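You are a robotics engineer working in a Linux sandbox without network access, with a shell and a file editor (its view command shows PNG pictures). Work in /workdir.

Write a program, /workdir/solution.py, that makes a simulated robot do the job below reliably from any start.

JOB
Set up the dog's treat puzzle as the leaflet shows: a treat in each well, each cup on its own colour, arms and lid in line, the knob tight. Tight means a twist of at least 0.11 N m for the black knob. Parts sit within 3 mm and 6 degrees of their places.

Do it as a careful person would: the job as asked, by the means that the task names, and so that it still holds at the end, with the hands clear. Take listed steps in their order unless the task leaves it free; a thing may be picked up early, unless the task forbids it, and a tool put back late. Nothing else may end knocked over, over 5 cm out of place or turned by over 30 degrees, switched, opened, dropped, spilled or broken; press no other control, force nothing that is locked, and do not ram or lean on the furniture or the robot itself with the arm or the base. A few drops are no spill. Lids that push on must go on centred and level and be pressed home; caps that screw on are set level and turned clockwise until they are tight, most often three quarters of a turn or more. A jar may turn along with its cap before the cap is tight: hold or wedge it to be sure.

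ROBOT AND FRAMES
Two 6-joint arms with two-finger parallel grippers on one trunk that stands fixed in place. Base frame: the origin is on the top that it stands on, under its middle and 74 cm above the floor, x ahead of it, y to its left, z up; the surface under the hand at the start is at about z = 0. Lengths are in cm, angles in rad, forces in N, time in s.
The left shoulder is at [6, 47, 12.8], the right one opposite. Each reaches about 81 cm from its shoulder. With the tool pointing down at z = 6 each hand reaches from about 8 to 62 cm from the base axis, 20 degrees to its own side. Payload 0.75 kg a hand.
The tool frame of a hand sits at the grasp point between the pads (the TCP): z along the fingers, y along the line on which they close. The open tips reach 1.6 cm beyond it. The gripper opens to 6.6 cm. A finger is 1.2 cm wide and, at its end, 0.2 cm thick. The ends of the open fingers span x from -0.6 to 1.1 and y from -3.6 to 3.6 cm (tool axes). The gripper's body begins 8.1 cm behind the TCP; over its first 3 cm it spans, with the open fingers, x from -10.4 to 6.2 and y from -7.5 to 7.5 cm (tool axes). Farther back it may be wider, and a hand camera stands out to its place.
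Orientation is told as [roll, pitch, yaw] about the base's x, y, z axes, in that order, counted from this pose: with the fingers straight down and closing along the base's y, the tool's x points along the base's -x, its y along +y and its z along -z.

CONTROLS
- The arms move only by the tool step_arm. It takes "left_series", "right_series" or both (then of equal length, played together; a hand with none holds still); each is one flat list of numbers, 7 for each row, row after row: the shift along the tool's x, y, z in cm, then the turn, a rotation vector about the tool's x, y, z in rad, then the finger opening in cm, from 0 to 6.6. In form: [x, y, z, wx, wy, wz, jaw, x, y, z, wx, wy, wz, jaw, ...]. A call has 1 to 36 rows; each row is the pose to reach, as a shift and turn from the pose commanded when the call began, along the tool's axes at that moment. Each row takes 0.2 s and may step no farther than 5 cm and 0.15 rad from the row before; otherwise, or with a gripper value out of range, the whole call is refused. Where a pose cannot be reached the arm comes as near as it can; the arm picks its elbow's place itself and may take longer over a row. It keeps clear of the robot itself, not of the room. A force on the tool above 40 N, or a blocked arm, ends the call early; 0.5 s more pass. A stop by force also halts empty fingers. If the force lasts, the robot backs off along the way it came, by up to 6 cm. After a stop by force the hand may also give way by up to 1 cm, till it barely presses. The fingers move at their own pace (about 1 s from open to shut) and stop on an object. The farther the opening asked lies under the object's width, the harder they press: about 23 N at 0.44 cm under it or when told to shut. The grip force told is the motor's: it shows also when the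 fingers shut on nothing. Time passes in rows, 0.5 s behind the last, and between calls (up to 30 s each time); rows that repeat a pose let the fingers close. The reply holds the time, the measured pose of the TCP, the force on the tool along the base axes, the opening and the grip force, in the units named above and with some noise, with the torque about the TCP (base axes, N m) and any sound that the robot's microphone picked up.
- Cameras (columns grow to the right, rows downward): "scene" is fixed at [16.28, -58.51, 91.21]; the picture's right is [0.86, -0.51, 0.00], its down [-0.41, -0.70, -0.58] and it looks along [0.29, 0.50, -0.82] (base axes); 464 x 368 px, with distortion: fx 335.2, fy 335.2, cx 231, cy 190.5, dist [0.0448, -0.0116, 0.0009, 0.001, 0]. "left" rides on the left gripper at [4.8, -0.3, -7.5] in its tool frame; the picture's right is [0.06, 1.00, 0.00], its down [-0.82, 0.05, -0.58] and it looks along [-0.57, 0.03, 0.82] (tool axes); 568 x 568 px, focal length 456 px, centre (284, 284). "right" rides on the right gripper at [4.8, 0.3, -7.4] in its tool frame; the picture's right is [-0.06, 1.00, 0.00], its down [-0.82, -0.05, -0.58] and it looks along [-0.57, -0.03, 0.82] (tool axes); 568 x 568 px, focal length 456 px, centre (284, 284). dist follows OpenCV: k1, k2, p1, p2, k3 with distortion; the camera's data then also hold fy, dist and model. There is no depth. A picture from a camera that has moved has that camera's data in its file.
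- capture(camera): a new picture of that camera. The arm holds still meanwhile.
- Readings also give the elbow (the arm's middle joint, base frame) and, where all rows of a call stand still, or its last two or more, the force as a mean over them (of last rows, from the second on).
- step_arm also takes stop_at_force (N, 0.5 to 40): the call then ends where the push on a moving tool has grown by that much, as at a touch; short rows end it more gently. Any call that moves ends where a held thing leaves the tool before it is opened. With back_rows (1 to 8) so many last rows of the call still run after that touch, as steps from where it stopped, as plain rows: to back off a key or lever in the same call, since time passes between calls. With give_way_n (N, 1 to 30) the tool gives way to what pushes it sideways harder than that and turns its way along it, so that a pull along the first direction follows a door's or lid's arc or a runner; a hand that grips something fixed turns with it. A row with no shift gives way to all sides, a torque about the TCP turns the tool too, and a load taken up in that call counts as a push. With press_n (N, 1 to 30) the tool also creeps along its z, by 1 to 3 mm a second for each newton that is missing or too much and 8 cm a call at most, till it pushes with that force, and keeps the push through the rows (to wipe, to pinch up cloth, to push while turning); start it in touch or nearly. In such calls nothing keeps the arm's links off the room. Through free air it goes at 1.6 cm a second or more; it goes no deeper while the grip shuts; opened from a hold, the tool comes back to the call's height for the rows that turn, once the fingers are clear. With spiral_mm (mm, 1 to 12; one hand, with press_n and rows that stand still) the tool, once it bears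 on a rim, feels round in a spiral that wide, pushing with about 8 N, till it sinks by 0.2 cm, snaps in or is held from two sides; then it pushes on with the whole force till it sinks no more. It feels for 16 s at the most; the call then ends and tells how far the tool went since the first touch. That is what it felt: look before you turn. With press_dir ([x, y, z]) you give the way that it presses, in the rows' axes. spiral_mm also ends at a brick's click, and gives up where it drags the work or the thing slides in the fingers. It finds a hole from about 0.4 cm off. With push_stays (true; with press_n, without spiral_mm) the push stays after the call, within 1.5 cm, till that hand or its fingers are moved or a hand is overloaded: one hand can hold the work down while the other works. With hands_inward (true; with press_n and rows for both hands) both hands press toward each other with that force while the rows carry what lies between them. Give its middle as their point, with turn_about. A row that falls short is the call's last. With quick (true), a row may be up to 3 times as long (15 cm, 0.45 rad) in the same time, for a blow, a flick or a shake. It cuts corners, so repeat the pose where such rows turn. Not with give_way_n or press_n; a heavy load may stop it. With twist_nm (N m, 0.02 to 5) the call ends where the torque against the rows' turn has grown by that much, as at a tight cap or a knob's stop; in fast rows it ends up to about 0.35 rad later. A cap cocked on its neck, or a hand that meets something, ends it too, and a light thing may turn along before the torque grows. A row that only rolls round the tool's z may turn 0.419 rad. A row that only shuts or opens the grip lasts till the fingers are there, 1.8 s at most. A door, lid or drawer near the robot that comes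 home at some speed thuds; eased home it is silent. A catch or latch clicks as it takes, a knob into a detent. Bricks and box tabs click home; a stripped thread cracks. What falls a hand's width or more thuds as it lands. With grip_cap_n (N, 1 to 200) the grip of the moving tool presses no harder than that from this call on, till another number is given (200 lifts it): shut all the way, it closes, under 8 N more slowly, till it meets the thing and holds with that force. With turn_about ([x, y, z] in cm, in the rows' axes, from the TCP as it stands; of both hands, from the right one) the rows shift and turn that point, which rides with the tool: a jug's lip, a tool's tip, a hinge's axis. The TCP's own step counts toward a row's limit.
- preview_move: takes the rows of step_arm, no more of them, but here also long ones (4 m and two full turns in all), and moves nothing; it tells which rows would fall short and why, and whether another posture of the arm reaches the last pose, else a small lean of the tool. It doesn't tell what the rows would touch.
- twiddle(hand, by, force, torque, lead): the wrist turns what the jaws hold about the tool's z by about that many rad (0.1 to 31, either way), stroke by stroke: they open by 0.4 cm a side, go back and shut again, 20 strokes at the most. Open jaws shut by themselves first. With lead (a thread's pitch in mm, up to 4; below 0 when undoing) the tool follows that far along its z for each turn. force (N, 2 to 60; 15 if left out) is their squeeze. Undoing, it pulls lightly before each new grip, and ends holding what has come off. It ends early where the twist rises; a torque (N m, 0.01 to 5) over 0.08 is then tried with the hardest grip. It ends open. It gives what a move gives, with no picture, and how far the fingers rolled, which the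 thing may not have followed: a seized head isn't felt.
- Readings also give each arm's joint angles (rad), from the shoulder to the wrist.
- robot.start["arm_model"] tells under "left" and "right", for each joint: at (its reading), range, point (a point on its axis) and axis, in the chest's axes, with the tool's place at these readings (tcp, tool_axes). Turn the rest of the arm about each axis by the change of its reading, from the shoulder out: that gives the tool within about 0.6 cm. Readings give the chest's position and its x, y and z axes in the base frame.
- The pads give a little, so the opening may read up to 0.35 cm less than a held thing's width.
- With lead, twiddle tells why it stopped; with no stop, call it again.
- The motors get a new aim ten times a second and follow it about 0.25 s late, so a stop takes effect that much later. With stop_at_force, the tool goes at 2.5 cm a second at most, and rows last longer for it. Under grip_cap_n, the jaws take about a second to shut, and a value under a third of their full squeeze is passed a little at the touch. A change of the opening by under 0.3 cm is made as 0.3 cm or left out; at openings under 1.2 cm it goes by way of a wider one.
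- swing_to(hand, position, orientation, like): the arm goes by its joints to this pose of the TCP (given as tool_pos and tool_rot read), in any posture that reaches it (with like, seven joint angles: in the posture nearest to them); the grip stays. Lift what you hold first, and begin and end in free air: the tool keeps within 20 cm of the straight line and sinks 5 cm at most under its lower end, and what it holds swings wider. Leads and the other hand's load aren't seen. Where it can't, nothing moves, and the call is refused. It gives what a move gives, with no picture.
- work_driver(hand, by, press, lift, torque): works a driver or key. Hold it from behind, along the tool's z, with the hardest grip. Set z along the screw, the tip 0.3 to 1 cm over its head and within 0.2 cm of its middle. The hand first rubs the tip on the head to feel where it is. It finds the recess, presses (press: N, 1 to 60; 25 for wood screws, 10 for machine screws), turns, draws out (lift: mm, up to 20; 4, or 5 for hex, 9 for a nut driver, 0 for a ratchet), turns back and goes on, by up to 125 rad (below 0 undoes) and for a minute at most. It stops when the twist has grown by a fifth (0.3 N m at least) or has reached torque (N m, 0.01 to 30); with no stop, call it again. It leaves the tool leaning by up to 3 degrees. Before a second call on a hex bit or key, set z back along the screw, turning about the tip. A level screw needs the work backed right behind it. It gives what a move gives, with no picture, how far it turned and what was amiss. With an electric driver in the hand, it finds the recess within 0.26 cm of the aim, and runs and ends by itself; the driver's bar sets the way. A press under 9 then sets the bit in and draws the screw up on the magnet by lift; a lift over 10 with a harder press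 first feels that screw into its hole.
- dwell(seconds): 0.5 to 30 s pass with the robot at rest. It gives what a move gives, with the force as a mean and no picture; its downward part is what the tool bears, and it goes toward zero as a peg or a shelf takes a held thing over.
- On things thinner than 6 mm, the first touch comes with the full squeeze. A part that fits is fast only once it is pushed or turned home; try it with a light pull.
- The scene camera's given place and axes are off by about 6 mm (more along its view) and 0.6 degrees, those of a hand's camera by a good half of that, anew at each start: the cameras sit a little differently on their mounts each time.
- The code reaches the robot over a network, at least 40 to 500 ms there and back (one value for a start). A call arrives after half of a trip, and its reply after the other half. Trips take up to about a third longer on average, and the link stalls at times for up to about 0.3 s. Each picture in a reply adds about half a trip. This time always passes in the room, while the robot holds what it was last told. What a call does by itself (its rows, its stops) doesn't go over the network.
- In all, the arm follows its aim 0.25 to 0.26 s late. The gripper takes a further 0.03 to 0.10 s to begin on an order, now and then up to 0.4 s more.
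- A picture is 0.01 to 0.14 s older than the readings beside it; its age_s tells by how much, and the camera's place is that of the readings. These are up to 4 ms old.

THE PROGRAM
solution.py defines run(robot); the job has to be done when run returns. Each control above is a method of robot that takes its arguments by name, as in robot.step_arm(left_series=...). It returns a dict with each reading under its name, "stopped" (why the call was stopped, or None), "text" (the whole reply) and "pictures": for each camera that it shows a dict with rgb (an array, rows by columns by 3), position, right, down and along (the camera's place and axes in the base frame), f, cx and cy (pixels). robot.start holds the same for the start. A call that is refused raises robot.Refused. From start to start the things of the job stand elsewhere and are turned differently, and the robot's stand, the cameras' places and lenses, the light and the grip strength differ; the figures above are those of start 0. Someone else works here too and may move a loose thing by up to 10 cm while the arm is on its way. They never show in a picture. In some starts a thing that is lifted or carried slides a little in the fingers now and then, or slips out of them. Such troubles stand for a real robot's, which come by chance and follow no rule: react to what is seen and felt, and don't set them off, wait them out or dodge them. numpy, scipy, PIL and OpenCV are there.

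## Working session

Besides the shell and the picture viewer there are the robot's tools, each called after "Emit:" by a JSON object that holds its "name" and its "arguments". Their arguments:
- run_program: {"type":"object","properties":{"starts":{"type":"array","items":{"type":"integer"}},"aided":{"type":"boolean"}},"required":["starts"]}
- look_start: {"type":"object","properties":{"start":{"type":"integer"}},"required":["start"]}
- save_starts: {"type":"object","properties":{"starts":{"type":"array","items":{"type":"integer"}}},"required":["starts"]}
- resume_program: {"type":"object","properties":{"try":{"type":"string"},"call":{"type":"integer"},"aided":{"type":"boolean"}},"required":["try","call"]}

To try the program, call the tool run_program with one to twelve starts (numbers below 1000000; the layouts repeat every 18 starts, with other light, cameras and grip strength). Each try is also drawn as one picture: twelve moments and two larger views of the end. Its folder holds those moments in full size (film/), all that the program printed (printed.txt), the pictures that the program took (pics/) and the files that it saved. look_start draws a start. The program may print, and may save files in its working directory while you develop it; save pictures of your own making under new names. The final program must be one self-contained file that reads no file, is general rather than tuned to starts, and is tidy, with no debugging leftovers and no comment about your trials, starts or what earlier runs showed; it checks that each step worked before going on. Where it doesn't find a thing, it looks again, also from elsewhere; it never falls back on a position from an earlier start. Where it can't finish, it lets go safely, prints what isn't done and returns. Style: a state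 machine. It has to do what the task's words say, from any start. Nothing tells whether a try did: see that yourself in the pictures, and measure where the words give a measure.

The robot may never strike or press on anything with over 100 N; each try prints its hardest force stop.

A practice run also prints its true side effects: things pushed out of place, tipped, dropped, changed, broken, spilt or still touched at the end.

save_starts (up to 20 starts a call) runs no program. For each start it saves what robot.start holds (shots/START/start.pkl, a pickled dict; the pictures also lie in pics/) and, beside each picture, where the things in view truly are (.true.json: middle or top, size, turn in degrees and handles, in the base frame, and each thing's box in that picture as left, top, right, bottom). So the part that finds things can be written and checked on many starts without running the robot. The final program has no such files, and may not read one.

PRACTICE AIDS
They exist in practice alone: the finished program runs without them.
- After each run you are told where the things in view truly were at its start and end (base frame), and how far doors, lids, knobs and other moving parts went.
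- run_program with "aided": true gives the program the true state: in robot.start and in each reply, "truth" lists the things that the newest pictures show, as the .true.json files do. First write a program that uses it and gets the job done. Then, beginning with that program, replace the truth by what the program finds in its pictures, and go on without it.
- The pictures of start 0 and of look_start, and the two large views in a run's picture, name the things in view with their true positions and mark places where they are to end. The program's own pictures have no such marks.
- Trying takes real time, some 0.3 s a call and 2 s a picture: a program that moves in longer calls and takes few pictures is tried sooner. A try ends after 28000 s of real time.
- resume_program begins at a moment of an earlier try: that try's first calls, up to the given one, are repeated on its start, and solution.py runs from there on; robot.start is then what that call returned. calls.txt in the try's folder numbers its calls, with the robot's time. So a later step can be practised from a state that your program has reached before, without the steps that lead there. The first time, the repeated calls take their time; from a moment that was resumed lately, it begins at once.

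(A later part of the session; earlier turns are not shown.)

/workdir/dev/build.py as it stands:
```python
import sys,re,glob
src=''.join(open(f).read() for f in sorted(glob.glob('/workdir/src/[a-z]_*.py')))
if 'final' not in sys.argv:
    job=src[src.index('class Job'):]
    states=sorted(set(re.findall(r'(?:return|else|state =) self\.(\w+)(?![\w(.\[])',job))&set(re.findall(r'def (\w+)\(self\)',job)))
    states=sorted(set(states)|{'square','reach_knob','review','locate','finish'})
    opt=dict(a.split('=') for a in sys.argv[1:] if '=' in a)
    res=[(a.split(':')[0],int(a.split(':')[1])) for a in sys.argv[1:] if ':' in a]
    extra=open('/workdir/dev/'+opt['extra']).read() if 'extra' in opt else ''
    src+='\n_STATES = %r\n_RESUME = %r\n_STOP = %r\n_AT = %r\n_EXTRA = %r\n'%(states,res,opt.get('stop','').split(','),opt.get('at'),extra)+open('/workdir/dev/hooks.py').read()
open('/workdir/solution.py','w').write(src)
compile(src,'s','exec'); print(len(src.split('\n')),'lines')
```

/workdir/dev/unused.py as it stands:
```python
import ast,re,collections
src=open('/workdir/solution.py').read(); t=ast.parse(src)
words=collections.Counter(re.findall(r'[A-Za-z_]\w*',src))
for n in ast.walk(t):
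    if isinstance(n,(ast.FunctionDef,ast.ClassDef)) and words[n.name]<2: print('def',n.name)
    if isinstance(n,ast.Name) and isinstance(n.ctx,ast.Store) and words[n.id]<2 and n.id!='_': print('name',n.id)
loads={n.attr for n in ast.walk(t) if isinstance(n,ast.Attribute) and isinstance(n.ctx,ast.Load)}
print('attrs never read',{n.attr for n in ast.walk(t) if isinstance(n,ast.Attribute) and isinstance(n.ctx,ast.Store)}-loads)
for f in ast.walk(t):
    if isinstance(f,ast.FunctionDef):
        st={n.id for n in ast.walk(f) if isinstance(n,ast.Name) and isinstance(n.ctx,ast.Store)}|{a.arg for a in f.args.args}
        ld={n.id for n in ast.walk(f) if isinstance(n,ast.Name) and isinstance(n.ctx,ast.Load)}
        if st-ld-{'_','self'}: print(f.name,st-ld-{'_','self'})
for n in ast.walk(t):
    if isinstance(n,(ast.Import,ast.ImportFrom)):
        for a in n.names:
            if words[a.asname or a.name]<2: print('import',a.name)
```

```bash
cd /workdir && cat src/f_scene.py src/g_rig.py; sed -n 296,352p src/h_job.py
```

```text
# ---------------------------------------------------------------- the scene

@dataclass(eq=False)
class Part:
    name: str
    pose: tuple         # in the base frame while loose, in the tool's while held, in the board's once placed
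    shape: Shape


class Scene:
    """What is known of the table and of the things on it."""

    CELLS = np.stack(np.meshgrid(np.arange(8.0, 86.0), np.arange(-75.0, 76.0), [0.0], indexing="ij"), -1)[:, :, 0]
    ROBOT = np.vstack([circle(radius, z, x, y, 24) for x, y, radius, top in
                       ((0, 0, 5, 40), (4, 47, 7, 14), (4, -47, 7, 14)) for z in range(2, top, 3)])

    def __init__(self, calibration):
        self.calibration = calibration
        self.loose, self.placed = [], {}
        self.bare, self.tray = np.zeros((2, *self.CELLS.shape[:2]), bool)
        self.walls = self.ROBOT

    @property
    def board(self):
        return self.calibration.board

    def on_board(self, but=None):
        return [(POST, self.board)] + [(part.shape, compose(self.board, part.pose))
                                       for part in self.placed.values() if part is not but]

    def lying(self, but=None):
        return [(part.shape, part.pose) for part in self.loose if part is not but]

    def obstacles(self, but=None):
        things = [(BOARD, self.board)] + self.on_board(but) + self.lying(but)
        return np.vstack([self.walls] + [apply(pose, shape.top) for shape, pose in things])

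    @staticmethod
    def hidden(view, things, margin=3):
        mask = view.hidden.copy()
        for shape, pose in things:
            body = apply(pose, shape.hull)
            if ((body - view.camera[0]) @ view.camera[1][:, 2]).max() > 1.0:
                view.cover(body, margin, mask)
        return mask

    def seat(self, step):
        x, y, z = step.seat
        if step.carrier in self.placed:
            carrier = self.placed[step.carrier].pose
            x, y = carrier[0][:2] + rz(wrap(heading(carrier[1]), np.pi))[:2, :2] @ [x, y]
        return compose(self.board, upright(x, y, z))

    def turns(self):
        """How the arms and the lid on the post are turned against the board, from the lowest up."""
        return {step: wrap(heading(part.pose[1]), np.pi)
                for step, part in self.placed.items() if not part.shape.is_round}

    def turn_layer(self, layer, yaw):
        """Notes the turn of an arm or the lid on the post; treats ride along."""
        turn = np.zeros(3), rz(wrap(yaw - heading(self.placed[layer].pose[1]), np.pi))
        for step, part in self.placed.items():
            if layer in (step, step.carrier):
                part.pose = compose(turn, part.pose)

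    def clutter(self, view, shape, z, but=None):
        """Mask of what may hide a part that stands at a height, or be taken for it."""
        things = [(other, pose) for other, pose in self.on_board(but) if pose[0][2] + other.height > z + 0.5]
        mask = self.hidden(view, things, 2)
        if shape.colour in SPOTS:
            view.cover(apply(self.board, circle(SPOT_RADIUS, BOARD_TOP, *SPOTS[shape.colour])), 2, mask)
        return mask

    def sight(self, view, name):
        """Fits of the loose parts of a kind that a picture shows on the table or in the tray."""
        hidden = self.hidden(view, [(BOARD, self.board)] + self.on_board(), 1)
        shape = SHAPES[name]
        for fit in find_parts(view, name, TRAY_TOP * (name == "treat"), hidden):
            table = share_around(view, "table", shape, fit.pose, hidden)
            if name == "treat":
                if share_around(view, "orange", shape, fit.pose, hidden) < 0.4:
                    yield fit
            elif table > 0.45:
                yield fit

    def sight_strays(self, view, name):
        """Fits of the loose parts of a kind, however they may have fallen on the table or on something flat."""
        layers = [(shape, pose) for shape, pose in self.on_board() if not shape.is_round]
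        supports = [(BOARD, self.board)] + layers[-1:] + [
            (part.shape, upright(*part.pose[0][:2], 0.0, heading(part.pose[1])))
            for part in self.loose if part.name != name and not SHAPES[part.name].is_round]

        def ground(point):
            return max([0.2] + [pose[0][2] + shape.height for shape, pose in supports
                                if part_gap(point[None] + 20 * UP, shape, pose) < 0.0])

        for z in {0.2} | {pose[0][2] + shape.height for shape, pose in supports}:
            hidden = self.clutter(view, SHAPES[name], z)
            for fit in find_parts(view, name, z, hidden, has_fallen=True):
                is_known = any(norm(there[0] - fit.pose[0]) < 2.2 for _, there in self.on_board())
                is_near = norm(fit.pose[0] - view.camera[0]) < 50
                is_glossy = fit.shape.is_tipped and fit.shape.holes         # the floor of a cup on its head
                is_distinct = standout(view, fit, hidden) > (0.35 if is_glossy else 0.6)
                if is_near and is_distinct and ground(fit.pose[0]) == z and not is_known:
                    yield fit
        if SHAPES[name].colour in SPOTS:
            yield from self.sight_perched(view, SHAPES[name])

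    def sight_perched(self, view, cup):
        """Fits of a cup that has come down on its own colour, from which only the shading sets it off."""
        plain, (x, y) = replace(cup, colour=None), SPOTS[cup.colour]
        hidden = self.clutter(view, plain, RING_TOP)
        for dx, dy in product(np.linspace(-3.5, 3.5, 11), repeat=2):
            guess = compose(self.board, upright(x + dx, y + dy, RING_TOP))
            if share_of(view, cup.colour, apply(guess, cup.top * [0.8, 0.8, 1.0]), hidden) > 0.9:
                fit = fit_resting(view, plain, guess, 0.5, hidden, may_lean=True)
                is_filled = share_within(view, cup.colour, cup, fit.pose, hidden) > 0.92
                if is_filled and fit.seen > 0.65 and fit.match > 0.8 and fit.pose[0][2] > BOARD_TOP - 0.1:
                    yield fit

    def sightings(self, view, names, strays=False):
        """The loose parts in a picture, each with how well it is seen."""
        return [(fit.match * fit.seen / norm(fit.pose[0] - view.camera[0]), Part(name, fit.pose, fit.shape))
                for name in names for fit in (self.sight_strays if strays else self.sight)(view, name)]

    def adopt(self, sightings):
        """Of several sightings of one part the best counts; False if there is none."""
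        found = []
        for _, part in sorted(sightings, key=lambda sighting: -sighting[0]):
            same = [other for other in found if other.name == part.name
                    and (part.name != "treat" or norm(other.pose[0] - part.pose[0]) < 2.2)]
            if not same and -2.0 < part.pose[0][0] < 76.0 and norm(self.walls - part.pose[0], axis=1).min() > 2.0:
                found.append(part)
        names = {part.name for part in found}
        self.loose = [part for part in self.loose if part.name not in names] + found
        return bool(found)

    def distance_to(self, points):
        gaps = self.CELLS[:, :, None, :2] - np.asarray(points)[:, :2]
        return norm(gaps, axis=-1).min(-1, initial=99.0)

    def is_in_tray(self, part):
        return self.distance_to([part.pose[0]])[self.tray].min(initial=99.0) < 1.0

    def map_table(self, views):
        """Notes where the table is bare, where the tray is, and what stands in the way."""
        treats = np.array([part.pose[0] for part in self.loose if part.name == "treat"]).reshape(-1, 3)
        is_among_others = (norm(treats[:, None] - treats, axis=-1) < 8.0).sum(1) > 2
        self.tray = self.tray | (self.distance_to(treats[is_among_others]) < 6.5)
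        shown, bare, pale = np.zeros((3, *self.bare.shape))
        for view in views:
            uv, near = view.project(self.CELLS), norm(self.CELLS - view.camera[0], axis=-1) < 75
            seen = near & view.shows(uv, self.hidden(view, [(BOARD, self.board)] + self.on_board() + self.lying()))
            shown += seen
            bare += seen * (sample(view.masks["table"], uv) > 0.5)
            pale += seen * (sample(view.masks["pale"] + view.masks["wood"], uv) > 0.5)
        self.bare = (bare > 0.5 * shown) & ~self.tray
        plain = ndimage.binary_opening(self.bare, np.ones((3, 3)))
        is_beyond_edge = (np.cumsum(plain, axis=1) == 0) | (np.cumsum(plain[:, ::-1], axis=1)[:, ::-1] == 0)
        shown[is_beyond_edge & (np.abs(self.CELLS[..., 1]) > 50)] = 0
        covered = (bare < 0.3 * shown) & ~self.tray
        covered &= ndimage.uniform_filter(1.0 * (covered & (pale > 0)), 5) > 0.3
        covered = ndimage.binary_closing(covered, np.ones((5, 5)))
        self.raise_walls(ndimage.binary_opening(covered, np.ones((4, 4))), shown == 0)

    def raise_walls(self, blocked, unseen):
        """What hides the table rises from its near side: leaning back if it is broad, else upright like the tin."""
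        depth = np.zeros(blocked.shape)
        for i in range(1, len(depth)):
            depth[i] = np.where(blocked[i], depth[i - 1] + 1, depth[i - 1] * unseen[i])
        taken = depth > 0
        is_broad = ndimage.binary_dilation(ndimage.binary_opening(taken, np.ones((1, 20))), np.ones((11, 1)))
        cells, height = self.CELLS[taken], np.clip(2.0 + 3.0 * depth, 14.0 * ~is_broad, 32.0)[taken]
        shell = ~ndimage.binary_erosion(taken)[taken]
        columns = [cells[shell & (height > z)] + z * UP for z in range(1, 32, 3)]
        self.walls = np.vstack([self.ROBOT, (cells + height[:, None] * UP)[height < 32]] + columns)

    def room(self, but):
        """For each cell, how far the bare table reaches round it."""
        free = self.bare.copy()
        for shape, pose in [(BOARD, self.board)] + self.lying(but):
            free &= self.distance_to(apply(pose, shape.top)) > 1.2
        return ndimage.distance_transform_edt(np.pad(free, 1))[1:-1, 1:-1]


# ---------------------------------------------------------------- planning

TILTS = (0.0, 0.12, 0.24, 0.36, 0.48, 0.6, -0.15, -0.3)
RIGHTING_TILTS = (-0.3, -0.45, -0.6)                # a tipped part is taken at one of these,
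RIGHTED_TILT = 0.87                                 # and set down at this
TRAVEL_HEIGHT = 18.0
LOAD_HEIGHTS = (5.0, 8.0, 11.0, 14.5)               # of a carried part's underside


@dataclass
class Stance:
    """How a hand holds a part, and at which heading; the cost is infinite where it can't."""
    hand: Hand
    tilt: float
    along: float
    yaw: float = 0.0
    cost: float = np.inf


def grips(hands, shape):
    return [Stance(hand, tilt, along) for hand in hands for tilt in TILTS + RIGHTING_TILTS[1:] * shape.is_tipped
            for along in (0.0, 4.5, -4.5) if abs(along) < shape.half_length]


def jaw_for(shape):
    return min(2 * shape.half_width + 1.3, FULL_OPENING)


def best_stance(grip, shape, pose, lift, obstacles, ruled_out):
    """The best heading at which a grip holds a part at a pose and can lift it clear."""
    hand, best = grip.hand, replace(grip, cost=np.inf)
    azimuth = hand.arm.azimuth(pose[0])
    yaws = azimuth + np.arange(24) * np.pi / 12 if shape.is_round else heading(pose[1]) + np.array([0.0, np.pi])
    obstacles = obstacles[norm((obstacles - pose[0])[:, :2], axis=1) < 26]
    for yaw in sorted(yaws, key=lambda yaw: abs(wrap(yaw - azimuth))):
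        cost = 0.25 * abs(wrap(yaw - azimuth))
        if cost > best.cost:
            break
        tool = grip_pose(shape, pose, yaw, grip.tilt, grip.along)
        margin = min(hand.margin(tool), hand.margin(raised(tool, lift)))
        if margin < 0.025 or hand.arm.crowds_foot(tool) or any(
                name == hand.name and norm(tool[0] - other[0]) < 2 and norm(rlog(tool[1].T @ other[1])) < 0.1
                for name, other in ruled_out):
            continue
        gap = gripper_gap(obstacles, tool, jaw_for(shape))
        cost += 6 * max(0.0, 0.2 - margin) + 0.5 * max(0.0, 2.2 - gap) ** 2
        if shape.is_tipped:
            is_backward = not shape.is_round and np.cos(yaw - heading(pose[1])) < 0.0
            cost += 3.0 + abs(grip.tilt) if grip.tilt not in RIGHTING_TILTS else 6.0 * is_backward + grip.tilt + 0.6
        if gap > 0.3 and cost < best.cost:
            best = replace(grip, yaw=yaw, cost=cost)
    return best


def best_move(picks, puts):
    """The cheapest pair of stances with the same grip: its cost and the first of the two."""
    return min(((pick.cost + put.cost + 2.5 * abs(pick.tilt) + 0.25 * abs(pick.along), pick)
                for pick, put in zip(picks, puts)), key=lambda move: move[0])


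def stroke_of(grip, shape, pose, obstacles):
    """The headings from which and to which a grip can turn a part clockwise on the spot."""
    hand, azimuth = grip.hand, grip.hand.arm.azimuth(pose[0])
    obstacles = obstacles[norm((obstacles - pose[0])[:, :2], axis=1) < 26]

    def is_free(yaw):
        tool = grip_pose(shape, pose, yaw, grip.tilt, 0.0)
        return (min(hand.margin(tool), hand.margin(raised(tool, 3.0))) > 0.04 and not hand.arm.crowds_foot(tool)
                and gripper_gap(obstacles, tool, FULL_OPENING) > 1.0)

    return [[azimuth, *takewhile(is_free, azimuth + way * np.arange(0.0, 3.0, 0.1))][-1] for way in (1, -1)]


def clearance(hand, tool, obstacles):
    """Least distance from obstacles to a hand at a pose and to what it carries."""
    free, load = gripper_gap(obstacles, tool, hand.opening), hand.load
    return min(free, part_gap(obstacles, load.shape, compose(tool, load.pose))) if load else free


def route(hand, goal, obstacles):
    """A path to a pose that passes over the puzzle and, drawn in if need be, round tall things.

    A load is carried no higher than it has to be.
    """
    arm, start = hand.arm, hand.tool
    if norm((goal[0] - start[0])[:2]) < 2.0 and norm(rlog(goal[1].T @ start[1])) < 0.15:
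        return arm.path([start, goal])
    heights = np.subtract(LOAD_HEIGHTS, start[1][2] @ hand.load.pose[0]) if hand.load else [TRAVEL_HEIGHT]

    def ends_at(height):
        return [raised(pose, max(0.0, height - pose[0][2])) for pose in (start, goal)]

    wanted, best = min(2.2, *(clearance(hand, pose, obstacles) for pose in ends_at(heights[-1]))) - 0.2, None
    for height, radius in product(heights, (90, 48, 40, 30)):
        ends = ends_at(height)
        inner = [arm.from_polar(np.minimum(arm.to_polar(pose), [9, radius, 99, 9, 9, 9, 9])) for pose in ends]
        way = [ends[0], *inner, ends[1]]
        least = min(clearance(hand, pose, obstacles) for pose in ends[:1] + arm.path(way))
        if best is None or least > best[0] + 0.1 or least > wanted:
            best = least, way
        if least > wanted:
            break
    return arm.path([start, *best[1], goal])


def viewpoint(hand, point, distance, turn=0.0, tilt=0.0):
    """A pose from which the hand's camera has a point above its fingers."""
    axes = attitude(hand.arm.azimuth(point) + turn, tilt)
    position = point - axes @ (hand.mount[0] + distance * np.array([-0.34, 0.0, 0.94]))
    return hand.arm.within_reach((position, axes), 1.5)


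# ---------------------------------------------------------------- both hands at the table

class GiveUp(Exception):
    """The job can't be finished."""


class Rig:
    """Moves one hand at a time and keeps track of the board."""

    SURVEY = (0.45, 0.0, -0.45, -0.9, -1.35)        # azimuths, counted towards the arm's own side
    BOARD_VIEWS = ((30, 0.0, -0.1), (24, 0.9, 0.1), (33, -0.9, -0.15), (22, -0.4, 0.2), (27, 0.45, -0.25),
                   (36, 0.3, 0.0), (36, -0.3, -0.2), (28, 1.4, 0.0))    # distance, turn and tilt
    CLOSE_VIEWS = ((20, 0.0, -0.1), (20, 0.8, 0.0), (20, -0.8, 0.0), (26, 0.0, -0.3))
    BOARD_DOUBT = (0.5, 0.5, 0.3, 0.01, 0.01, 0.03)

    def __init__(self, robot):
        self.robot = robot
        self.calibration = Calibration()
        self.hands = [Hand(robot, i, name, self.calibration) for i, name in enumerate(("left", "right"))]
        self.scene = Scene(self.calibration)
        self.knows_board = False

    def obstacles(self):
        return self.scene.obstacles() if self.knows_board else self.scene.walls

    def go(self, hand, pose):
        for other in self.hands:
            if other is not hand:
                self.park(other)
        hand.travel(route(hand, pose, self.obstacles()))

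    def park(self, hand):
        pose = hand.arm.outlook(0.3 * hand.arm.side, 22, 30, -0.2)
        if norm(pose[0] - hand.tool[0]) > 5:
            hand.travel(route(hand, pose, self.obstacles()))

    def nearest_first(self, point):
        return sorted(self.hands, key=lambda hand: norm(hand.arm.shoulder - point))

    def looks(self, places):
        """Pictures from those of the places (hand, pose) that are safe to go to."""
        for hand, pose in places:
            if hand.margin(pose) > -0.03 and pose[0][2] > 14.5 and clearance(hand, pose, self.obstacles()) > 3:
                if not hand.load:
                    hand.jaw = FULL_OPENING
                self.go(hand, pose)
                yield hand, hand.look()

    def places_round(self, point, hands):
        return [(hand, viewpoint(hand, point, *view)) for hand in hands for view in self.BOARD_VIEWS]

    def places_close_to(self, point, hands):
        return [(hand, viewpoint(hand, point + 3.0 * UP, *view)) for hand in hands for view in self.CLOSE_VIEWS]

    def places_beside_stack(self, first):
        """Poses from which a camera looks across the layers at their long sides."""
        middle, places = self.scene.board[0] + 5.0 * UP, []
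        for hand in sorted(self.hands, key=lambda hand: hand is not first):
            turn = wrap(heading(self.scene.board[1]) + np.pi / 2 - hand.arm.azimuth(middle), np.pi)
            for distance, more, tilt in ((23, 0.0, 0.15), (24, -0.6, 0.2), (27, 0.3, 0.1)):
                places.append((hand, viewpoint(hand, middle, distance, turn + more * np.sign(turn), tilt)))
        return places + self.places_round(middle, self.nearest_first(middle))

    def places_along(self, pose):
        """Poses from which a camera looks at one end of a lying part."""
        middle, places = pose[0] + 2.0 * UP, []
        for hand in self.nearest_first(middle):
            turn = wrap(heading(pose[1]) - hand.arm.azimuth(middle), np.pi)
            places += [(hand, viewpoint(hand, middle, 25, turn + more, 0.35)) for more in (0.0, 0.5, -0.5, np.pi)]
        return places

    def places_anywhere(self, hands):
        return [(hand, hand.arm.outlook(azimuth * hand.arm.side, radius, z, tilt))
                for radius, z, tilt, shift in ((24, 28, -0.25, 0.0), (38, 28, -0.3, -0.22), (22, 26, -0.55, 0.2))
                for hand in hands for azimuth in np.add(self.SURVEY, shift)]

    def see_board(self, hand, view, spots=None):
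        """Fits the board in a picture and learns from it; None if the picture speaks against it.

        Where it is hidden or washed out by glare, the fit holds no information. With a
        list of spots, which it adds to, it also finds a board that lies elsewhere.
        """
        hidden, board, vague = self.scene.hidden(view, self.scene.on_board()), self.scene.board, None

        def attempts():
            if self.knows_board:
                yield board, self.BOARD_DOUBT, 4, 0.75
                yield board, self.BOARD_DOUBT, 14, 0.8
            if spots is not None:
                spots.extend(board_spots(view, hidden))
                for guess in list(guess_board(spots))[:4]:
                    yield guess, [3, 3, 1.5, 0.1, 0.1, 0.2], 28, 0.8

        for guess, spread, reach, least_match in attempts():
            fit = fit_shape(view, BOARD, guess, spread, reach, pivot=view.tool[0], hidden=hidden)
            if fit.match > (0.92 if vague else least_match) and fit.seen > (0.03 if guess is board else 0.3):
                if self.calibration.update(hand, view, fit, self.knows_board):
                    self.knows_board = True
                    return fit
            if guess is board and (fit.seen < 0.06 or fit.match > 0.45 and reach == 4):
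                vague = replace(fit, information=np.zeros((6, 6)))
                if fit.seen < 0.06:
                    break
        return vague

    def find_board(self, hands):
        spots = []
        places = self.places_round(self.scene.board[0], hands) * self.knows_board + self.places_anywhere(hands)
        for hand, view in self.looks(places):
            fit = self.see_board(hand, view, spots)
            if fit and fit.slack(10.0) < 0.05:
                return view
        raise GiveUp("the board can't be found")


                break
            next_grips = [(tool[0], attitude(heading(tool[1]) + turn, RIGHTING_TILTS[1])) for turn in (0.0, np.pi)]
            gaps = [gripper_gap(obstacles, pose, FULL_OPENING) for pose in (tool, backed(tool, 5.0), *next_grips)]
            cost += 3.0 * np.clip(2.0 - np.array(gaps), 0.0, 2.0).sum()
            if min(gaps[:2]) > 0.8 and cost < best[0]:
                best = cost, tool
        if best[1] is None:
            raise GiveUp(f"there is no room to stand the {part.name} up")
        return best[1]

    def stand_up(self):
        """Sets a tipped part down so that it falls on its next face, and looks how it came to rest."""
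        hand, tool = self.hand, self.righting_pose()
        self.go(hand, raised(tool, 4.0))
        hand.settle(raised(tool, 0.6), TIP, 1.0, 0.4)
        hand.nudge(tool, TIP, touching=True)
        hand.open(jaw_for(self.part.shape))
        hand.load, self.lost_at = None, apply(hand.tool, TIP) * [1.0, 1.0, 0.0]
        hand.slide(raised(backed(hand.tool, 4.0), 3.0))
        return self.locate

    def carry(self):
        if self.part.shape.is_tipped:
            return self.stand_up
        hand, (pose, entry), obstacles = self.hand, self.target(), self.scene.obstacles()
        [put] = self.stances(pose, entry, obstacles, [self.stance])
        if put.cost == np.inf:
            return self.set_aside
        self.stance = put
        self.go(hand, self.tool_over(entry + 4.5))
        if not hand.can_reach(self.tool_over(pose[0][2])):
            self.rule_out(self.tool_over(pose[0][2]))
            return self.carry
        view = hand.look()
        if not self.spot:
            fit = self.see_board(hand, view)
            if fit is None or fit.slack(10.0) > 0.1:
                view = self.find_board([hand])
            self.see_layers(view)
            if norm(self.target()[0][0] - pose[0]) > 1.0:
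                return self.carry
            if norm(hand.miss(self.tool_over(entry + 4.5), self.part.pose[0])) > 4.0:
                self.go(hand, self.tool_over(entry + 4.5))
        return self.lower

    def lower(self):
        hand, entry = self.hand, self.target()[1]
        hand.nudge(self.tool_over(entry + 1.3), self.part.pose[0])
        view = hand.look()
        if not self.spot:
            if not self.see_board(hand, view):
                raise Setback("the board isn't where it was")
            self.see_layers(view)
        tolerance = 0.3 if self.spot else 0.12 if self.step.rim else 0.08
        hand.settle(self.tool_over(entry + 0.45), self.part.pose[0], tolerance, 0.25)
        return self.insert
```

```bash
cd /workdir && python3 dev/build.py final && awk 'length>120' solution.py | wc -l && python3 dev/unused.py; grep -n "open(\|pickle\|truth\|debug\|TODO" solution.py | head; md5sum solution.py
```

```text
2145 lines
0
def __post_init__
attrs never read set()
1038:    def open(self, opening):
1048:            self.open(min(self.opening + 1.5, FULL_OPENING))
1788:        hand.open(jaw_for(self.part.shape))
1868:        hand.open(jaw_for(part.shape) - 0.6 * (self.step.rim > 0))
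1951:        hand.open(5.4)
2004:        hand.open(FULL_OPENING)
de1cdede7913beddd36c932c0e96a7fb  solution.py
```

Emit:
{"name": "run_program", "arguments": {"starts": [162,163,164,165,166,167,168,169,170,171,172,173]}}

```text
start 162: the program ran to its end; ended at 611 s after 403 calls; force stops 0; side effects: none; picture: runs/041_start162/film.png
truly, at the start (base frame, cm): puzzle board middle [39.9, -3.3, 5.2], turned -89.0 degrees; red puzzle cup middle [18.7, -11.1, 1.9], turned 32.0 degrees; yellow puzzle cup middle [70.4, -34.1, 1.9], turned 169.0 degrees; blue puzzle cup middle [20.4, -31.6, 1.9], turned -76.0 degrees; green puzzle cup middle [31.0, -28.9, 1.9], turned -37.0 degrees; orange puzzle arm middle [21.5, 20.1, 1.2], turned 86.0 degrees; teal puzzle arm middle [32.5, 25.7, 1.2], turned -122.0 degrees; purple puzzle lid middle [51.6, 37.0, 0.6], turned 64.0 degrees; round dog treat middle [43.4, -28.4, 1.2], turned -87.0 degrees; round dog treat middle [43.3, -33.7, 1.2], turned -87.0 degrees; round dog treat middle [43.7, -38.8, 1.2], turned -87.0 degrees; round dog treat middle [43.8, -44.4, 1.2], turned -87.0 degrees; round dog treat middle [48.8, -27.7, 1.2], turned -87.0 degrees; round dog treat middle [48.7, -33.4, 1.2], turned -87.0 degrees; round dog treat middle [49.4, -38.7, 1.2], turned -87.0 degrees; round dog treat middle [49.7, -44.4, 1.2], turned -87.0 degrees
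truly, at the end (base frame, cm): puzzle board middle [41.6, 3.5, 5.2], turned -89.0 degrees; red puzzle cup middle [18.7, -11.1, 1.9], turned 32.0 degrees; yellow puzzle cup middle [70.4, -34.1, 1.9], turned 169.0 degrees; blue puzzle cup middle [20.4, -31.6, 1.9], turned -76.0 degrees; green puzzle cup middle [31.0, -28.9, 1.9], turned -37.0 degrees; orange puzzle arm middle [41.7, 3.5, 4.4], turned 91.0 degrees; teal puzzle arm middle [41.6, 3.5, 6.7], turned -89.0 degrees; purple puzzle lid middle [41.7, 3.5, 8.4], turned -89.0 degrees; round dog treat middle [48.8, -27.7, 1.2], turned -87.0 degrees; round dog treat middle [48.7, -33.4, 1.2], turned -87.0 degrees; round dog treat middle [49.4, -38.7, 1.2], turned -87.0 degrees; round dog treat middle [49.7, -44.4, 1.2], turned -87.0 degrees; black knob middle [54.1, 5.6, 1.4], turned -176.0 degrees; steel treat tray middle [46.3, -36.2, 0.5], turned -87.0 degrees
no hand can take the knob
no hand can take the knob
no hand can take the knob
Not done: knob on the post; treat in the red well; treat in the yellow well; treat in the blue well; treat in the green well; red cup on its colour; yellow cup on its colour; blue cup on its colour; green cup on its colour; knob tight

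start 163: the program ran to its end; ended at 1039 s after 560 calls; force stops 0; side effects: none; picture: runs/041_start163/film.png
truly, at the start (base frame, cm): puzzle board middle [31.6, -3.6, 5.2], turned 136.0 degrees; red puzzle cup middle [46.5, -60.6, 1.9], turned 146.0 degrees; yellow puzzle cup middle [22.0, -40.0, 1.9], turned -116.0 degrees; blue puzzle cup middle [25.5, -48.5, 1.9], turned 99.0 degrees; green puzzle cup middle [34.1, -29.5, 1.9], turned -80.0 degrees; white spacer middle [36.1, 48.1, 0.5], turned -139.0 degrees; orange puzzle arm middle [43.0, 23.0, 1.2], turned -90.0 degrees; teal puzzle arm middle [30.8, 19.7, 1.2], turned 173.0 degrees; purple puzzle lid middle [17.1, 32.5, 0.6], turned -124.0 degrees; round dog treat middle [43.5, -28.1, 1.2], turned -90.0 degrees; round dog treat middle [43.2, -33.4, 1.2], turned -90.0 degrees; round dog treat middle [43.2, -38.5, 1.2], turned -90.0 degrees; round dog treat middle [43.0, -44.1, 1.2], turned -90.0 degrees; round dog treat middle [49.0, -27.7, 1.2], turned -90.0 degrees; round dog treat middle [48.6, -33.5, 1.2], turned -90.0 degrees; round dog treat middle [49.0, -38.7, 1.2], turned -90.0 degrees
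truly, at the end (base frame, cm): puzzle board middle [31.5, -3.8, 5.2], turned 136.0 degrees; red puzzle cup middle [44.1, -7.4, 4.2], turned -149.0 degrees; yellow puzzle cup middle [27.6, 8.7, 4.2], turned 139.0 degrees; blue puzzle cup middle [19.0, -0.1, 4.2], turned 134.0 degrees; green puzzle cup middle [35.5, -16.2, 4.2], turned -50.0 degrees; orange puzzle arm middle [31.6, -3.8, 4.4], turned -44.0 degrees; teal puzzle arm middle [31.5, -3.8, 6.7], turned 136.0 degrees; purple puzzle lid middle [31.5, -3.8, 8.4], turned 135.0 degrees; black knob middle [31.5, -3.8, 10.5], turned 130.0 degrees; steel treat tray middle [46.0, -36.1, 0.5], turned -90.0 degrees
The puzzle is set up.

start 164: the program ran to its end; ended at 1157 s after 625 calls; force stops 0; side effects: none; picture: runs/041_start164/film.png
truly, at the start (base frame, cm): puzzle board middle [35.0, 0.0, 5.2], turned -90.0 degrees; red puzzle cup middle [24.0, -53.9, 1.9], turned 122.0 degrees; yellow puzzle cup middle [13.1, -9.9, 1.9], turned -77.0 degrees; blue puzzle cup middle [20.2, -17.9, 1.9], turned 120.0 degrees; green puzzle cup middle [30.2, -21.0, 1.9], turned 87.0 degrees; orange puzzle arm middle [42.5, 26.6, 1.2], turned -85.0 degrees; teal puzzle arm middle [25.9, 25.2, 1.2], turned 162.0 degrees; purple puzzle lid middle [20.7, 44.0, 0.6], turned 54.0 degrees; round dog treat middle [40.5, -24.6, 1.2], turned -90.0 degrees; round dog treat middle [40.2, -29.8, 1.2], turned -90.0 degrees; round dog treat middle [40.2, -34.9, 1.2], turned -90.0 degrees; round dog treat middle [40.0, -40.6, 1.2], turned -90.0 degrees; round dog treat middle [46.0, -24.1, 1.2], turned -90.0 degrees; round dog treat middle [45.5, -29.9, 1.2], turned -90.0 degrees; round dog treat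 middle [46.0, -35.2, 1.2], turned -90.0 degrees; round dog treat middle [45.9, -40.8, 1.2], turned -90.0 degrees
truly, at the end (base frame, cm): puzzle board middle [34.7, 0.4, 5.2], turned -90.0 degrees; red puzzle cup middle [28.4, 11.9, 4.2], turned 92.0 degrees; yellow puzzle cup middle [28.4, -11.1, 4.2], turned -84.0 degrees; blue puzzle cup middle [40.8, -11.0, 4.2], turned 56.0 degrees; green puzzle cup middle [41.0, 11.9, 4.2], turned -165.0 degrees; orange puzzle arm middle [34.7, 0.4, 4.4], turned -90.0 degrees; teal puzzle arm middle [34.7, 0.4, 6.7], turned 90.0 degrees; purple puzzle lid middle [34.6, 0.4, 8.4], turned -90.0 degrees; black knob middle [34.7, 0.4, 10.5], turned 121.0 degrees; steel treat tray middle [43.0, -32.5, 0.5], turned -90.0 degrees; dog treat tin middle [65.0, -54.0, 6.5], turned -115.0 degrees
The puzzle is set up.

start 165: the program ran to its end; ended at 887 s after 633 calls; force stops 0; side effects: none; picture: runs/041_start165/film.png
truly, at the start (base frame, cm): puzzle board middle [34.5, -8.6, 5.2], turned 12.0 degrees; red puzzle cup middle [38.1, -58.4, 1.9], turned -63.0 degrees; yellow puzzle cup middle [17.8, -29.2, 1.9], turned 107.0 degrees; blue puzzle cup middle [29.7, -35.3, 1.9], turned 124.0 degrees; green puzzle cup middle [27.9, -47.2, 1.9], turned 128.0 degrees; white spacer middle [55.1, 26.5, 0.5], turned 4.0 degrees; orange puzzle arm middle [43.4, 16.5, 1.2], turned 16.0 degrees; teal puzzle arm middle [20.6, 24.1, 1.2], turned 68.0 degrees; purple puzzle lid middle [48.5, 46.4, 0.6], turned 155.0 degrees; round dog treat middle [44.8, -28.9, 1.2], turned -89.0 degrees; round dog treat middle [44.6, -34.1, 1.2], turned -89.0 degrees; round dog treat middle [44.7, -39.3, 1.2], turned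 -89.0 degrees; round dog treat middle [44.6, -44.9, 1.2], turned -89.0 degrees; round dog treat middle [50.3, -28.4, 1.2], turned -89.0 degrees; round dog treat middle [49.9, -34.2, 1.2], turned -89.0 degrees; round dog treat middle [50.5, -39.4, 1.2], turned -89.0 degrees
truly, at the end (base frame, cm): puzzle board middle [34.5, -8.8, 5.2], turned 12.0 degrees; red puzzle cup middle [24.6, -17.3, 4.2], turned 16.0 degrees; yellow puzzle cup middle [46.9, -12.5, 4.2], turned 44.0 degrees; blue puzzle cup middle [44.5, -0.3, 4.2], turned 148.0 degrees; green puzzle cup middle [21.9, -5.0, 4.2], turned -130.0 degrees; white spacer middle [34.5, -8.8, 2.8], turned -37.0 degrees; orange puzzle arm middle [34.4, -8.8, 4.4], turned -168.0 degrees; teal puzzle arm middle [34.5, -8.8, 6.7], turned 12.0 degrees; purple puzzle lid middle [34.4, -8.8, 8.4], turned 12.0 degrees; round dog treat middle [22.0, -5.1, 3.1], turned -58.0 degrees; round dog treat middle [44.5, -0.3, 3.1], turned -55.0 degrees; round dog treat middle [47.0, -12.3, 3.1], turned -103.0 degrees; round dog treat middle [24.5, -17.3, 3.1], turned -32.0 degrees; black knob middle [34.5, -8.8, 10.5], turned -178.0 degrees; steel treat tray middle [47.4, -36.8, 0.5], turned -89.0 degrees
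The puzzle is set up.

start 166: the program ran to its end; ended at 1054 s after 615 calls; force stops 0; side effects: none; picture: runs/041_start166/film.png
truly, at the start (base frame, cm): puzzle board middle [34.2, -3.1, 5.2], turned 5.0 degrees; red puzzle cup middle [34.6, -54.2, 1.9], turned 28.0 degrees; yellow puzzle cup middle [27.9, -24.0, 1.9], turned -69.0 degrees; blue puzzle cup middle [57.6, -29.8, 1.9], turned -129.0 degrees; green puzzle cup middle [15.4, -34.1, 1.9], turned -140.0 degrees; white spacer middle [28.6, 31.2, 0.5], turned 113.0 degrees; orange puzzle arm middle [30.3, 18.6, 1.2], turned -97.0 degrees; teal puzzle arm middle [34.7, 49.4, 1.2], turned 38.0 degrees; purple puzzle lid middle [50.8, 37.5, 0.6], turned 121.0 degrees; round dog treat middle [39.0, -28.4, 1.2], turned -82.0 degrees; round dog treat middle [39.4, -33.6, 1.2], turned -82.0 degrees; round dog treat middle [40.2, -38.7, 1.2], turned -82.0 degrees; round dog treat middle [40.8, -44.3, 1.2], turned -82.0 degrees; round dog treat middle [44.3, -27.2, 1.2], turned -82.0 degrees; round dog treat middle [44.7, -33.0, 1.2], turned -82.0 degrees; round dog treat middle [45.9, -38.1, 1.2], turned -82.0 degrees
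truly, at the end (base frame, cm): puzzle board middle [34.1, -3.3, 5.2], turned 5.0 degrees; red puzzle cup middle [23.2, -10.4, 4.2], turned 107.0 degrees; yellow puzzle cup middle [46.1, -8.5, 4.2], turned -9.0 degrees; blue puzzle cup middle [45.0, 3.8, 4.2], turned -35.0 degrees; green puzzle cup middle [22.1, 2.0, 4.2], turned -78.0 degrees; orange puzzle arm middle [34.2, -3.2, 4.4], turned 5.0 degrees; teal puzzle arm middle [34.2, -3.3, 6.7], turned 4.0 degrees; purple puzzle lid middle [34.2, -3.3, 8.4], turned -178.0 degrees; black knob middle [34.1, -3.3, 10.5], turned -159.0 degrees; steel treat tray middle [42.6, -35.9, 0.5], turned -82.0 degrees; dog treat tin middle [65.0, -54.0, 6.5], turned -115.0 degrees
The puzzle is set up.

start 167: the program ran to its end; ended at 1166 s after 644 calls; force stops 0; side effects: none; picture: runs/041_start167/film.png
truly, at the start (base frame, cm): puzzle board middle [35.0, 7.5, 5.2], turned 20.0 degrees; red puzzle cup middle [33.2, -24.6, 1.9], turned 100.0 degrees; yellow puzzle cup middle [40.4, -43.5, 1.9], turned 161.0 degrees; blue puzzle cup middle [34.2, -32.2, 1.9], turned 92.0 degrees; white spacer middle [44.3, 49.7, 0.5], turned 171.0 degrees; orange puzzle arm middle [39.7, 36.7, 1.2], turned 118.0 degrees; teal puzzle arm middle [22.4, 31.4, 1.2], turned 144.0 degrees; purple puzzle lid middle [51.8, 33.5, 0.6], turned -95.0 degrees; round dog treat middle [45.5, -14.6, 1.2], turned -90.0 degrees; round dog treat middle [45.2, -19.8, 1.2], turned -90.0 degrees; round dog treat middle [45.2, -24.9, 1.2], turned -90.0 degrees; round dog treat middle [45.0, -30.6, 1.2], turned -90.0 degrees; round dog treat middle [51.0, -14.1, 1.2], turned -90.0 degrees; round dog treat middle [50.5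, -19.9, 1.2], turned -90.0 degrees; round dog treat middle [51.0, -25.2, 1.2], turned -90.0 degrees; round dog treat middle [50.9, -30.8, 1.2], turned -90.0 degrees
truly, at the end (base frame, cm): puzzle board middle [35.0, 7.5, 5.2], turned 20.0 degrees; red puzzle cup middle [26.3, -2.2, 4.2], turned 110.0 degrees; yellow puzzle cup middle [47.9, 5.4, 4.2], turned -124.0 degrees; blue puzzle cup middle [43.8, 17.1, 4.2], turned -171.0 degrees; green puzzle cup middle [22.0, 9.5, 4.2], turned 180.0 degrees; orange puzzle arm middle [35.0, 7.4, 4.4], turned -160.0 degrees; teal puzzle arm middle [35.0, 7.4, 6.7], turned -160.0 degrees; purple puzzle lid middle [35.0, 7.4, 8.4], turned 20.0 degrees; black knob middle [35.0, 7.5, 10.5], turned -8.0 degrees
The puzzle is set up.

start 168: the program ran to its end; ended at 981 s after 633 calls; force stops 0; side effects: none; picture: runs/041_start168/film.png
truly, at the start (base frame, cm): puzzle board middle [36.6, 3.8, 5.2], turned 80.0 degrees; red puzzle cup middle [30.5, -45.0, 1.9], turned 157.0 degrees; yellow puzzle cup middle [25.5, -19.9, 1.9], turned -167.0 degrees; blue puzzle cup middle [16.2, -36.5, 1.9], turned -93.0 degrees; white spacer middle [26.6, 43.4, 0.5], turned 173.0 degrees; orange puzzle arm middle [47.8, 33.5, 1.2], turned -92.0 degrees; teal puzzle arm middle [31.0, 29.1, 1.2], turned -37.0 degrees; purple puzzle lid middle [61.3, 42.9, 0.6], turned 80.0 degrees; round dog treat middle [43.0, -20.6, 1.2], turned -96.0 degrees; round dog treat middle [42.2, -25.8, 1.2], turned -96.0 degrees; round dog treat middle [41.8, -30.9, 1.2], turned -96.0 degrees; round dog treat middle [41.0, -36.4, 1.2], turned -96.0 degrees; round dog treat middle [48.6, -20.7, 1.2], turned -96.0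 degrees; round dog treat middle [47.5, -26.4, 1.2], turned -96.0 degrees; round dog treat middle [47.5, -31.7, 1.2], turned -96.0 degrees; round dog treat middle [46.9, -37.3, 1.2], turned -96.0 degrees
truly, at the end (base frame, cm): puzzle board middle [36.5, 3.9, 5.2], turned 80.0 degrees; red puzzle cup middle [40.7, -8.6, 4.2], turned 141.0 degrees; yellow puzzle cup middle [44.6, 14.1, 4.2], turned -75.0 degrees; blue puzzle cup middle [32.3, 16.3, 4.2], turned -30.0 degrees; green puzzle cup middle [28.5, -6.3, 4.2], turned 175.0 degrees; orange puzzle arm middle [36.6, 3.9, 4.4], turned -100.0 degrees; teal puzzle arm middle [36.5, 3.8, 6.7], turned -100.0 degrees; purple puzzle lid middle [36.4, 3.8, 8.4], turned -99.0 degrees; black knob middle [36.5, 3.9, 10.5], turned -7.0 degrees; steel treat tray middle [44.8, -28.7, 0.5], turned -96.0 degrees
The puzzle is set up.

start 169: the program ran to its end; ended at 1168 s after 642 calls; force stops 0; side effects: none; picture: runs/041_start169/film.png
truly, at the start (base frame, cm): puzzle board middle [35.2, -0.3, 5.2], turned -169.0 degrees; red puzzle cup middle [52.1, -53.0, 1.9], turned -4.0 degrees; yellow puzzle cup middle [36.4, -31.5, 1.9], turned -167.0 degrees; blue puzzle cup middle [26.3, -26.6, 1.9], turned 22.0 degrees; green puzzle cup middle [36.2, -49.7, 1.9], turned -74.0 degrees; white spacer middle [28.7, 44.1, 0.5], turned 177.0 degrees; orange puzzle arm middle [44.4, 26.4, 1.2], turned -92.0 degrees; teal puzzle arm middle [27.7, 30.6, 1.2], turned 3.0 degrees; purple puzzle lid middle [60.7, 32.1, 0.6], turned 88.0 degrees; round dog treat middle [45.5, -24.6, 1.2], turned -90.0 degrees; round dog treat middle [45.2, -29.8, 1.2], turned -90.0 degrees; round dog treat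 middle [45.2, -34.9, 1.2], turned -90.0 degrees; round dog treat middle [45.0, -40.6, 1.2], turned -90.0 degrees; round dog treat middle [51.0, -24.1, 1.2], turned -90.0 degrees; round dog treat middle [50.5, -29.9, 1.2], turned -90.0 degrees; round dog treat middle [51.0, -35.2, 1.2], turned -90.0 degrees
truly, at the end (base frame, cm): puzzle board middle [35.1, -0.4, 5.2], turned -169.0 degrees; red puzzle cup middle [45.2, 7.8, 4.2], turned 110.0 degrees; yellow puzzle cup middle [22.7, 3.5, 4.2], turned -93.0 degrees; blue puzzle cup middle [25.0, -8.6, 4.2], turned 40.0 degrees; green puzzle cup middle [47.6, -4.4, 4.2], turned 20.0 degrees; orange puzzle arm middle [35.1, -0.4, 4.4], turned 11.0 degrees; teal puzzle arm middle [35.1, -0.4, 6.7], turned 11.0 degrees; purple puzzle lid middle [35.1, -0.4, 8.4], turned -172.0 degrees; black knob middle [35.1, -0.4, 10.5], turned 122.0 degrees; steel treat tray middle [48.0, -32.5, 0.5], turned -90.0 degrees
the left hand was stopped: stopped in row 1 (left hand): the held thing left the tool; the commanded pose is now the measured one
The puzzle is set up.

start 170: the program ran to its end; ended at 1265 s after 712 calls; force stops 0; side effects: none; picture: runs/041_start170/film.png
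truly, at the start (base frame, cm): puzzle board middle [34.4, 6.3, 5.2], turned -18.0 degrees; red puzzle cup middle [36.2, -52.1, 1.9], turned -81.0 degrees; yellow puzzle cup middle [27.0, -29.0, 1.9], turned 96.0 degrees; blue puzzle cup middle [51.8, -43.5, 1.9], turned -162.0 degrees; green puzzle cup middle [25.2, -16.5, 1.9], turned 79.0 degrees; orange puzzle arm middle [38.3, 32.5, 1.2], turned -100.0 degrees; teal puzzle arm middle [21.2, 38.6, 1.2], turned 91.0 degrees; purple puzzle lid middle [61.9, 33.5, 0.6], turned 167.0 degrees; round dog treat middle [40.4, -17.8, 1.2], turned -89.0 degrees; round dog treat middle [40.3, -23.0, 1.2], turned -89.0 degrees; round dog treat middle [40.4, -28.2, 1.2], turned -89.0 degrees; round dog treat middle [40.4, -33.8, 1.2], turned -89.0 degrees; round dog treat middle [45.9, -17.2, 1.2], turned -89.0 degrees; round dog treat middle [45.6, -23.0, 1.2], turned -89.0 degrees; round dog treat middle [46.2, -28.2, 1.2], turned -89.0 degrees; round dog treat middle [46.3, -33.9, 1.2], turned -89.0 degrees
truly, at the end (base frame, cm): puzzle board middle [34.4, 6.3, 5.2], turned -18.0 degrees; red puzzle cup middle [21.5, 4.0, 4.2], turned 0.0 degrees; yellow puzzle cup middle [43.5, -3.1, 4.2], turned 133.0 degrees; blue puzzle cup middle [47.3, 8.6, 4.2], turned -23.0 degrees; green puzzle cup middle [25.4, 15.7, 4.2], turned 94.0 degrees; white spacer middle [34.3, 6.3, 2.8], turned 21.0 degrees; orange puzzle arm middle [34.3, 6.3, 4.4], turned -19.0 degrees; teal puzzle arm middle [34.4, 6.3, 6.7], turned -18.0 degrees; purple puzzle lid middle [34.3, 6.4, 8.4], turned 161.0 degrees; black knob middle [34.4, 6.3, 10.5], turned 140.0 degrees; steel treat tray middle [43.2, -25.7, 0.5], turned -89.0 degrees
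the left hand doesn't come to rest where it should
the yellow cup doesn't sit on its colour
the yellow cup doesn't sit on its colour
The puzzle is set up.

start 171: the program ran to its end; ended at 998 s after 657 calls; force stops 0; side effects: none; picture: runs/041_start171/film.png
truly, at the start (base frame, cm): puzzle board middle [29.7, -10.3, 5.2], turned 0.0 degrees; red puzzle cup middle [32.5, -59.4, 1.9], turned -30.0 degrees; yellow puzzle cup middle [19.3, -35.6, 1.9], turned 67.0 degrees; blue puzzle cup middle [28.1, -32.6, 1.9], turned -163.0 degrees; green puzzle cup middle [65.9, -26.1, 1.9], turned -101.0 degrees; white spacer middle [46.9, 13.6, 0.5], turned -96.0 degrees; orange puzzle arm middle [25.7, 26.3, 1.2], turned -73.0 degrees; teal puzzle arm middle [28.3, 9.0, 1.2], turned -7.0 degrees; purple puzzle lid middle [24.0, 40.0, 0.6], turned 173.0 degrees; round dog treat middle [42.1, -28.8, 1.2], turned -93.0 degrees; round dog treat middle [41.5, -34.0, 1.2], turned -93.0 degrees; round dog treat middle [41.2, -39.1, 1.2], turned -93.0 degrees; round dog treat middle [40.7, -44.7, 1.2], turned -93.0 degrees; round dog treat middle [47.6, -28.6, 1.2], turned -93.0 degrees; round dog treat middle [46.8, -34.3, 1.2], turned -93.0 degrees; round dog treat middle [47.0, -39.6, 1.2], turned -93.0 degrees
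truly, at the end (base frame, cm): puzzle board middle [29.7, -10.3, 5.2], turned 0.0 degrees; red puzzle cup middle [18.3, -16.4, 4.2], turned 64.0 degrees; yellow puzzle cup middle [41.2, -16.7, 4.2], turned 21.0 degrees; blue puzzle cup middle [41.3, -4.1, 4.2], turned -145.0 degrees; green puzzle cup middle [18.3, -4.1, 4.2], turned 105.0 degrees; orange puzzle arm middle [29.8, -10.3, 4.4], turned 179.0 degrees; teal puzzle arm middle [29.7, -10.4, 6.7], turned -2.0 degrees; purple puzzle lid middle [29.7, -10.4, 8.4], turned 177.0 degrees; round dog treat middle [41.2, -4.1, 3.1], turned -68.0 degrees; round dog treat middle [41.1, -16.6, 3.1], turned -147.0 degrees; round dog treat middle [18.2, -4.1, 3.1], turned 32.0 degrees; round dog treat middle [18.2, -16.5, 3.1], turned -27.0 degrees; black knob middle [29.7, -10.3, 10.5], turned 140.0 degrees; steel treat tray middle [44.1, -36.8, 0.5], turned -93.0 degrees
The puzzle is set up.

start 172: the program ran to its end; ended at 1061 s after 682 calls; force stops 0; side effects: none; picture: runs/041_start172/film.png
truly, at the start (base frame, cm): puzzle board middle [32.5, 5.1, 5.2], turned -6.0 degrees; red puzzle cup middle [33.5, -49.9, 1.9], turned -144.0 degrees; yellow puzzle cup middle [22.7, -12.9, 1.9], turned -115.0 degrees; blue puzzle cup middle [53.4, -37.4, 1.9], turned 110.0 degrees; green puzzle cup middle [50.5, -18.2, 1.9], turned -16.0 degrees; white spacer middle [50.9, 31.5, 0.5], turned 67.0 degrees; orange puzzle arm middle [42.6, 23.9, 1.2], turned 9.0 degrees; teal puzzle arm middle [27.2, 37.0, 1.2], turned -89.0 degrees; purple puzzle lid middle [65.5, 32.1, 0.6], turned 118.0 degrees; round dog treat middle [36.4, -20.6, 1.2], turned -90.0 degrees; round dog treat middle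 [36.1, -25.9, 1.2], turned -90.0 degrees; round dog treat middle [36.1, -31.0, 1.2], turned -90.0 degrees; round dog treat middle [35.8, -36.6, 1.2], turned -90.0 degrees; round dog treat middle [41.9, -20.2, 1.2], turned -90.0 degrees; round dog treat middle [41.4, -26.0, 1.2], turned -90.0 degrees; round dog treat middle [41.8, -31.3, 1.2], turned -90.0 degrees
truly, at the end (base frame, cm): puzzle board middle [32.5, 5.1, 5.2], turned -6.0 degrees; red puzzle cup middle [20.5, 0.2, 4.2], turned -63.0 degrees; yellow puzzle cup middle [43.4, -2.3, 4.2], turned -92.0 degrees; blue puzzle cup middle [44.7, 10.1, 4.2], turned 137.0 degrees; green puzzle cup middle [21.8, 12.3, 4.2], turned -19.0 degrees; orange puzzle arm middle [32.6, 5.0, 4.4], turned -6.0 degrees; teal puzzle arm middle [32.6, 5.1, 6.7], turned -6.0 degrees; purple puzzle lid middle [32.6, 5.1, 8.4], turned 177.0 degrees; black knob middle [32.5, 5.1, 10.5], turned -119.0 degrees; steel treat tray middle [38.9, -28.6, 0.5], turned -90.0 degrees
The puzzle is set up.

start 173: the program ran to its end; ended at 1031 s after 669 calls; force stops 0; side effects: none; picture: runs/041_start173/film.png
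truly, at the start (base frame, cm): puzzle board middle [35.6, 5.5, 5.2], turned 60.0 degrees; red puzzle cup middle [27.6, -40.5, 1.9], turned -61.0 degrees; yellow puzzle cup middle [49.1, -47.6, 1.9], turned -154.0 degrees; green puzzle cup middle [28.9, -17.5, 1.9], turned -8.0 degrees; white spacer middle [61.9, 35.9, 0.5], turned 151.0 degrees; orange puzzle arm middle [43.6, 36.2, 1.2], turned -72.0 degrees; teal puzzle arm middle [30.8, 33.4, 1.2], turned -122.0 degrees; purple puzzle lid middle [51.7, 49.4, 0.6], turned 169.0 degrees; round dog treat middle [38.0, -22.2, 1.2], turned -83.0 degrees; round dog treat middle [38.3, -27.4, 1.2], turned -83.0 degrees; round dog treat middle [39.0, -32.5, 1.2], turned -83.0 degrees; round dog treat middle [39.4, -38.1, 1.2], turned -83.0 degrees; round dog treat middle [43.4, -21.1, 1.2], turned -83.0 degrees; round dog treat middle [43.6, -26.8, 1.2], turned -83.0 degrees; round dog treat middle [44.7, -32.0, 1.2], turned -83.0 degrees; round dog treat middle [45.3, -37.7, 1.2], turned -83.0 degrees
truly, at the end (base frame, cm): puzzle board middle [35.7, 5.5, 5.2], turned 60.0 degrees; red puzzle cup middle [35.3, -7.4, 4.2], turned -8.0 degrees; yellow puzzle cup middle [46.8, 12.5, 4.2], turned -8.0 degrees; blue puzzle cup middle [36.1, 18.6, 4.2], turned -44.0 degrees; green puzzle cup middle [24.5, -1.4, 4.2], turned -6.0 degrees; orange puzzle arm middle [35.7, 5.5, 4.4], turned -119.0 degrees; teal puzzle arm middle [35.7, 5.5, 6.7], turned 60.0 degrees; purple puzzle lid middle [35.7, 5.5, 8.4], turned 61.0 degrees; black knob middle [35.7, 5.5, 10.5], turned -131.0 degrees; steel treat tray middle [41.4, -29.7, 0.5], turned -83.0 degrees
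The puzzle is set up.
```

```bash
cd /workdir && md5sum solution.py && ls runs/041_start162 && cat runs/041_start162/printed.txt && wc -l runs/041_start162/calls.txt && ls runs/041_start162/film
```

```text
de1cdede7913beddd36c932c0e96a7fb  solution.py
calls.txt
film
film.png
pics
printed.txt
solution.py
no hand can take the knob
no hand can take the knob
no hand can take the knob
Not done: knob on the post; treat in the red well; treat in the yellow well; treat in the blue well; treat in the green well; red cup on its colour; yellow cup on its colour; blue cup on its colour; green cup on its colour; knob tight
403 runs/041_start162/calls.txt
00_0s.png
01_24s.png
02_52s.png
03_86s.png
04_114s.png
05_151s.png
06_195s.png
07_249s.png
08_311s.png
09_406s.png
10_506s.png
11_611s.png
```

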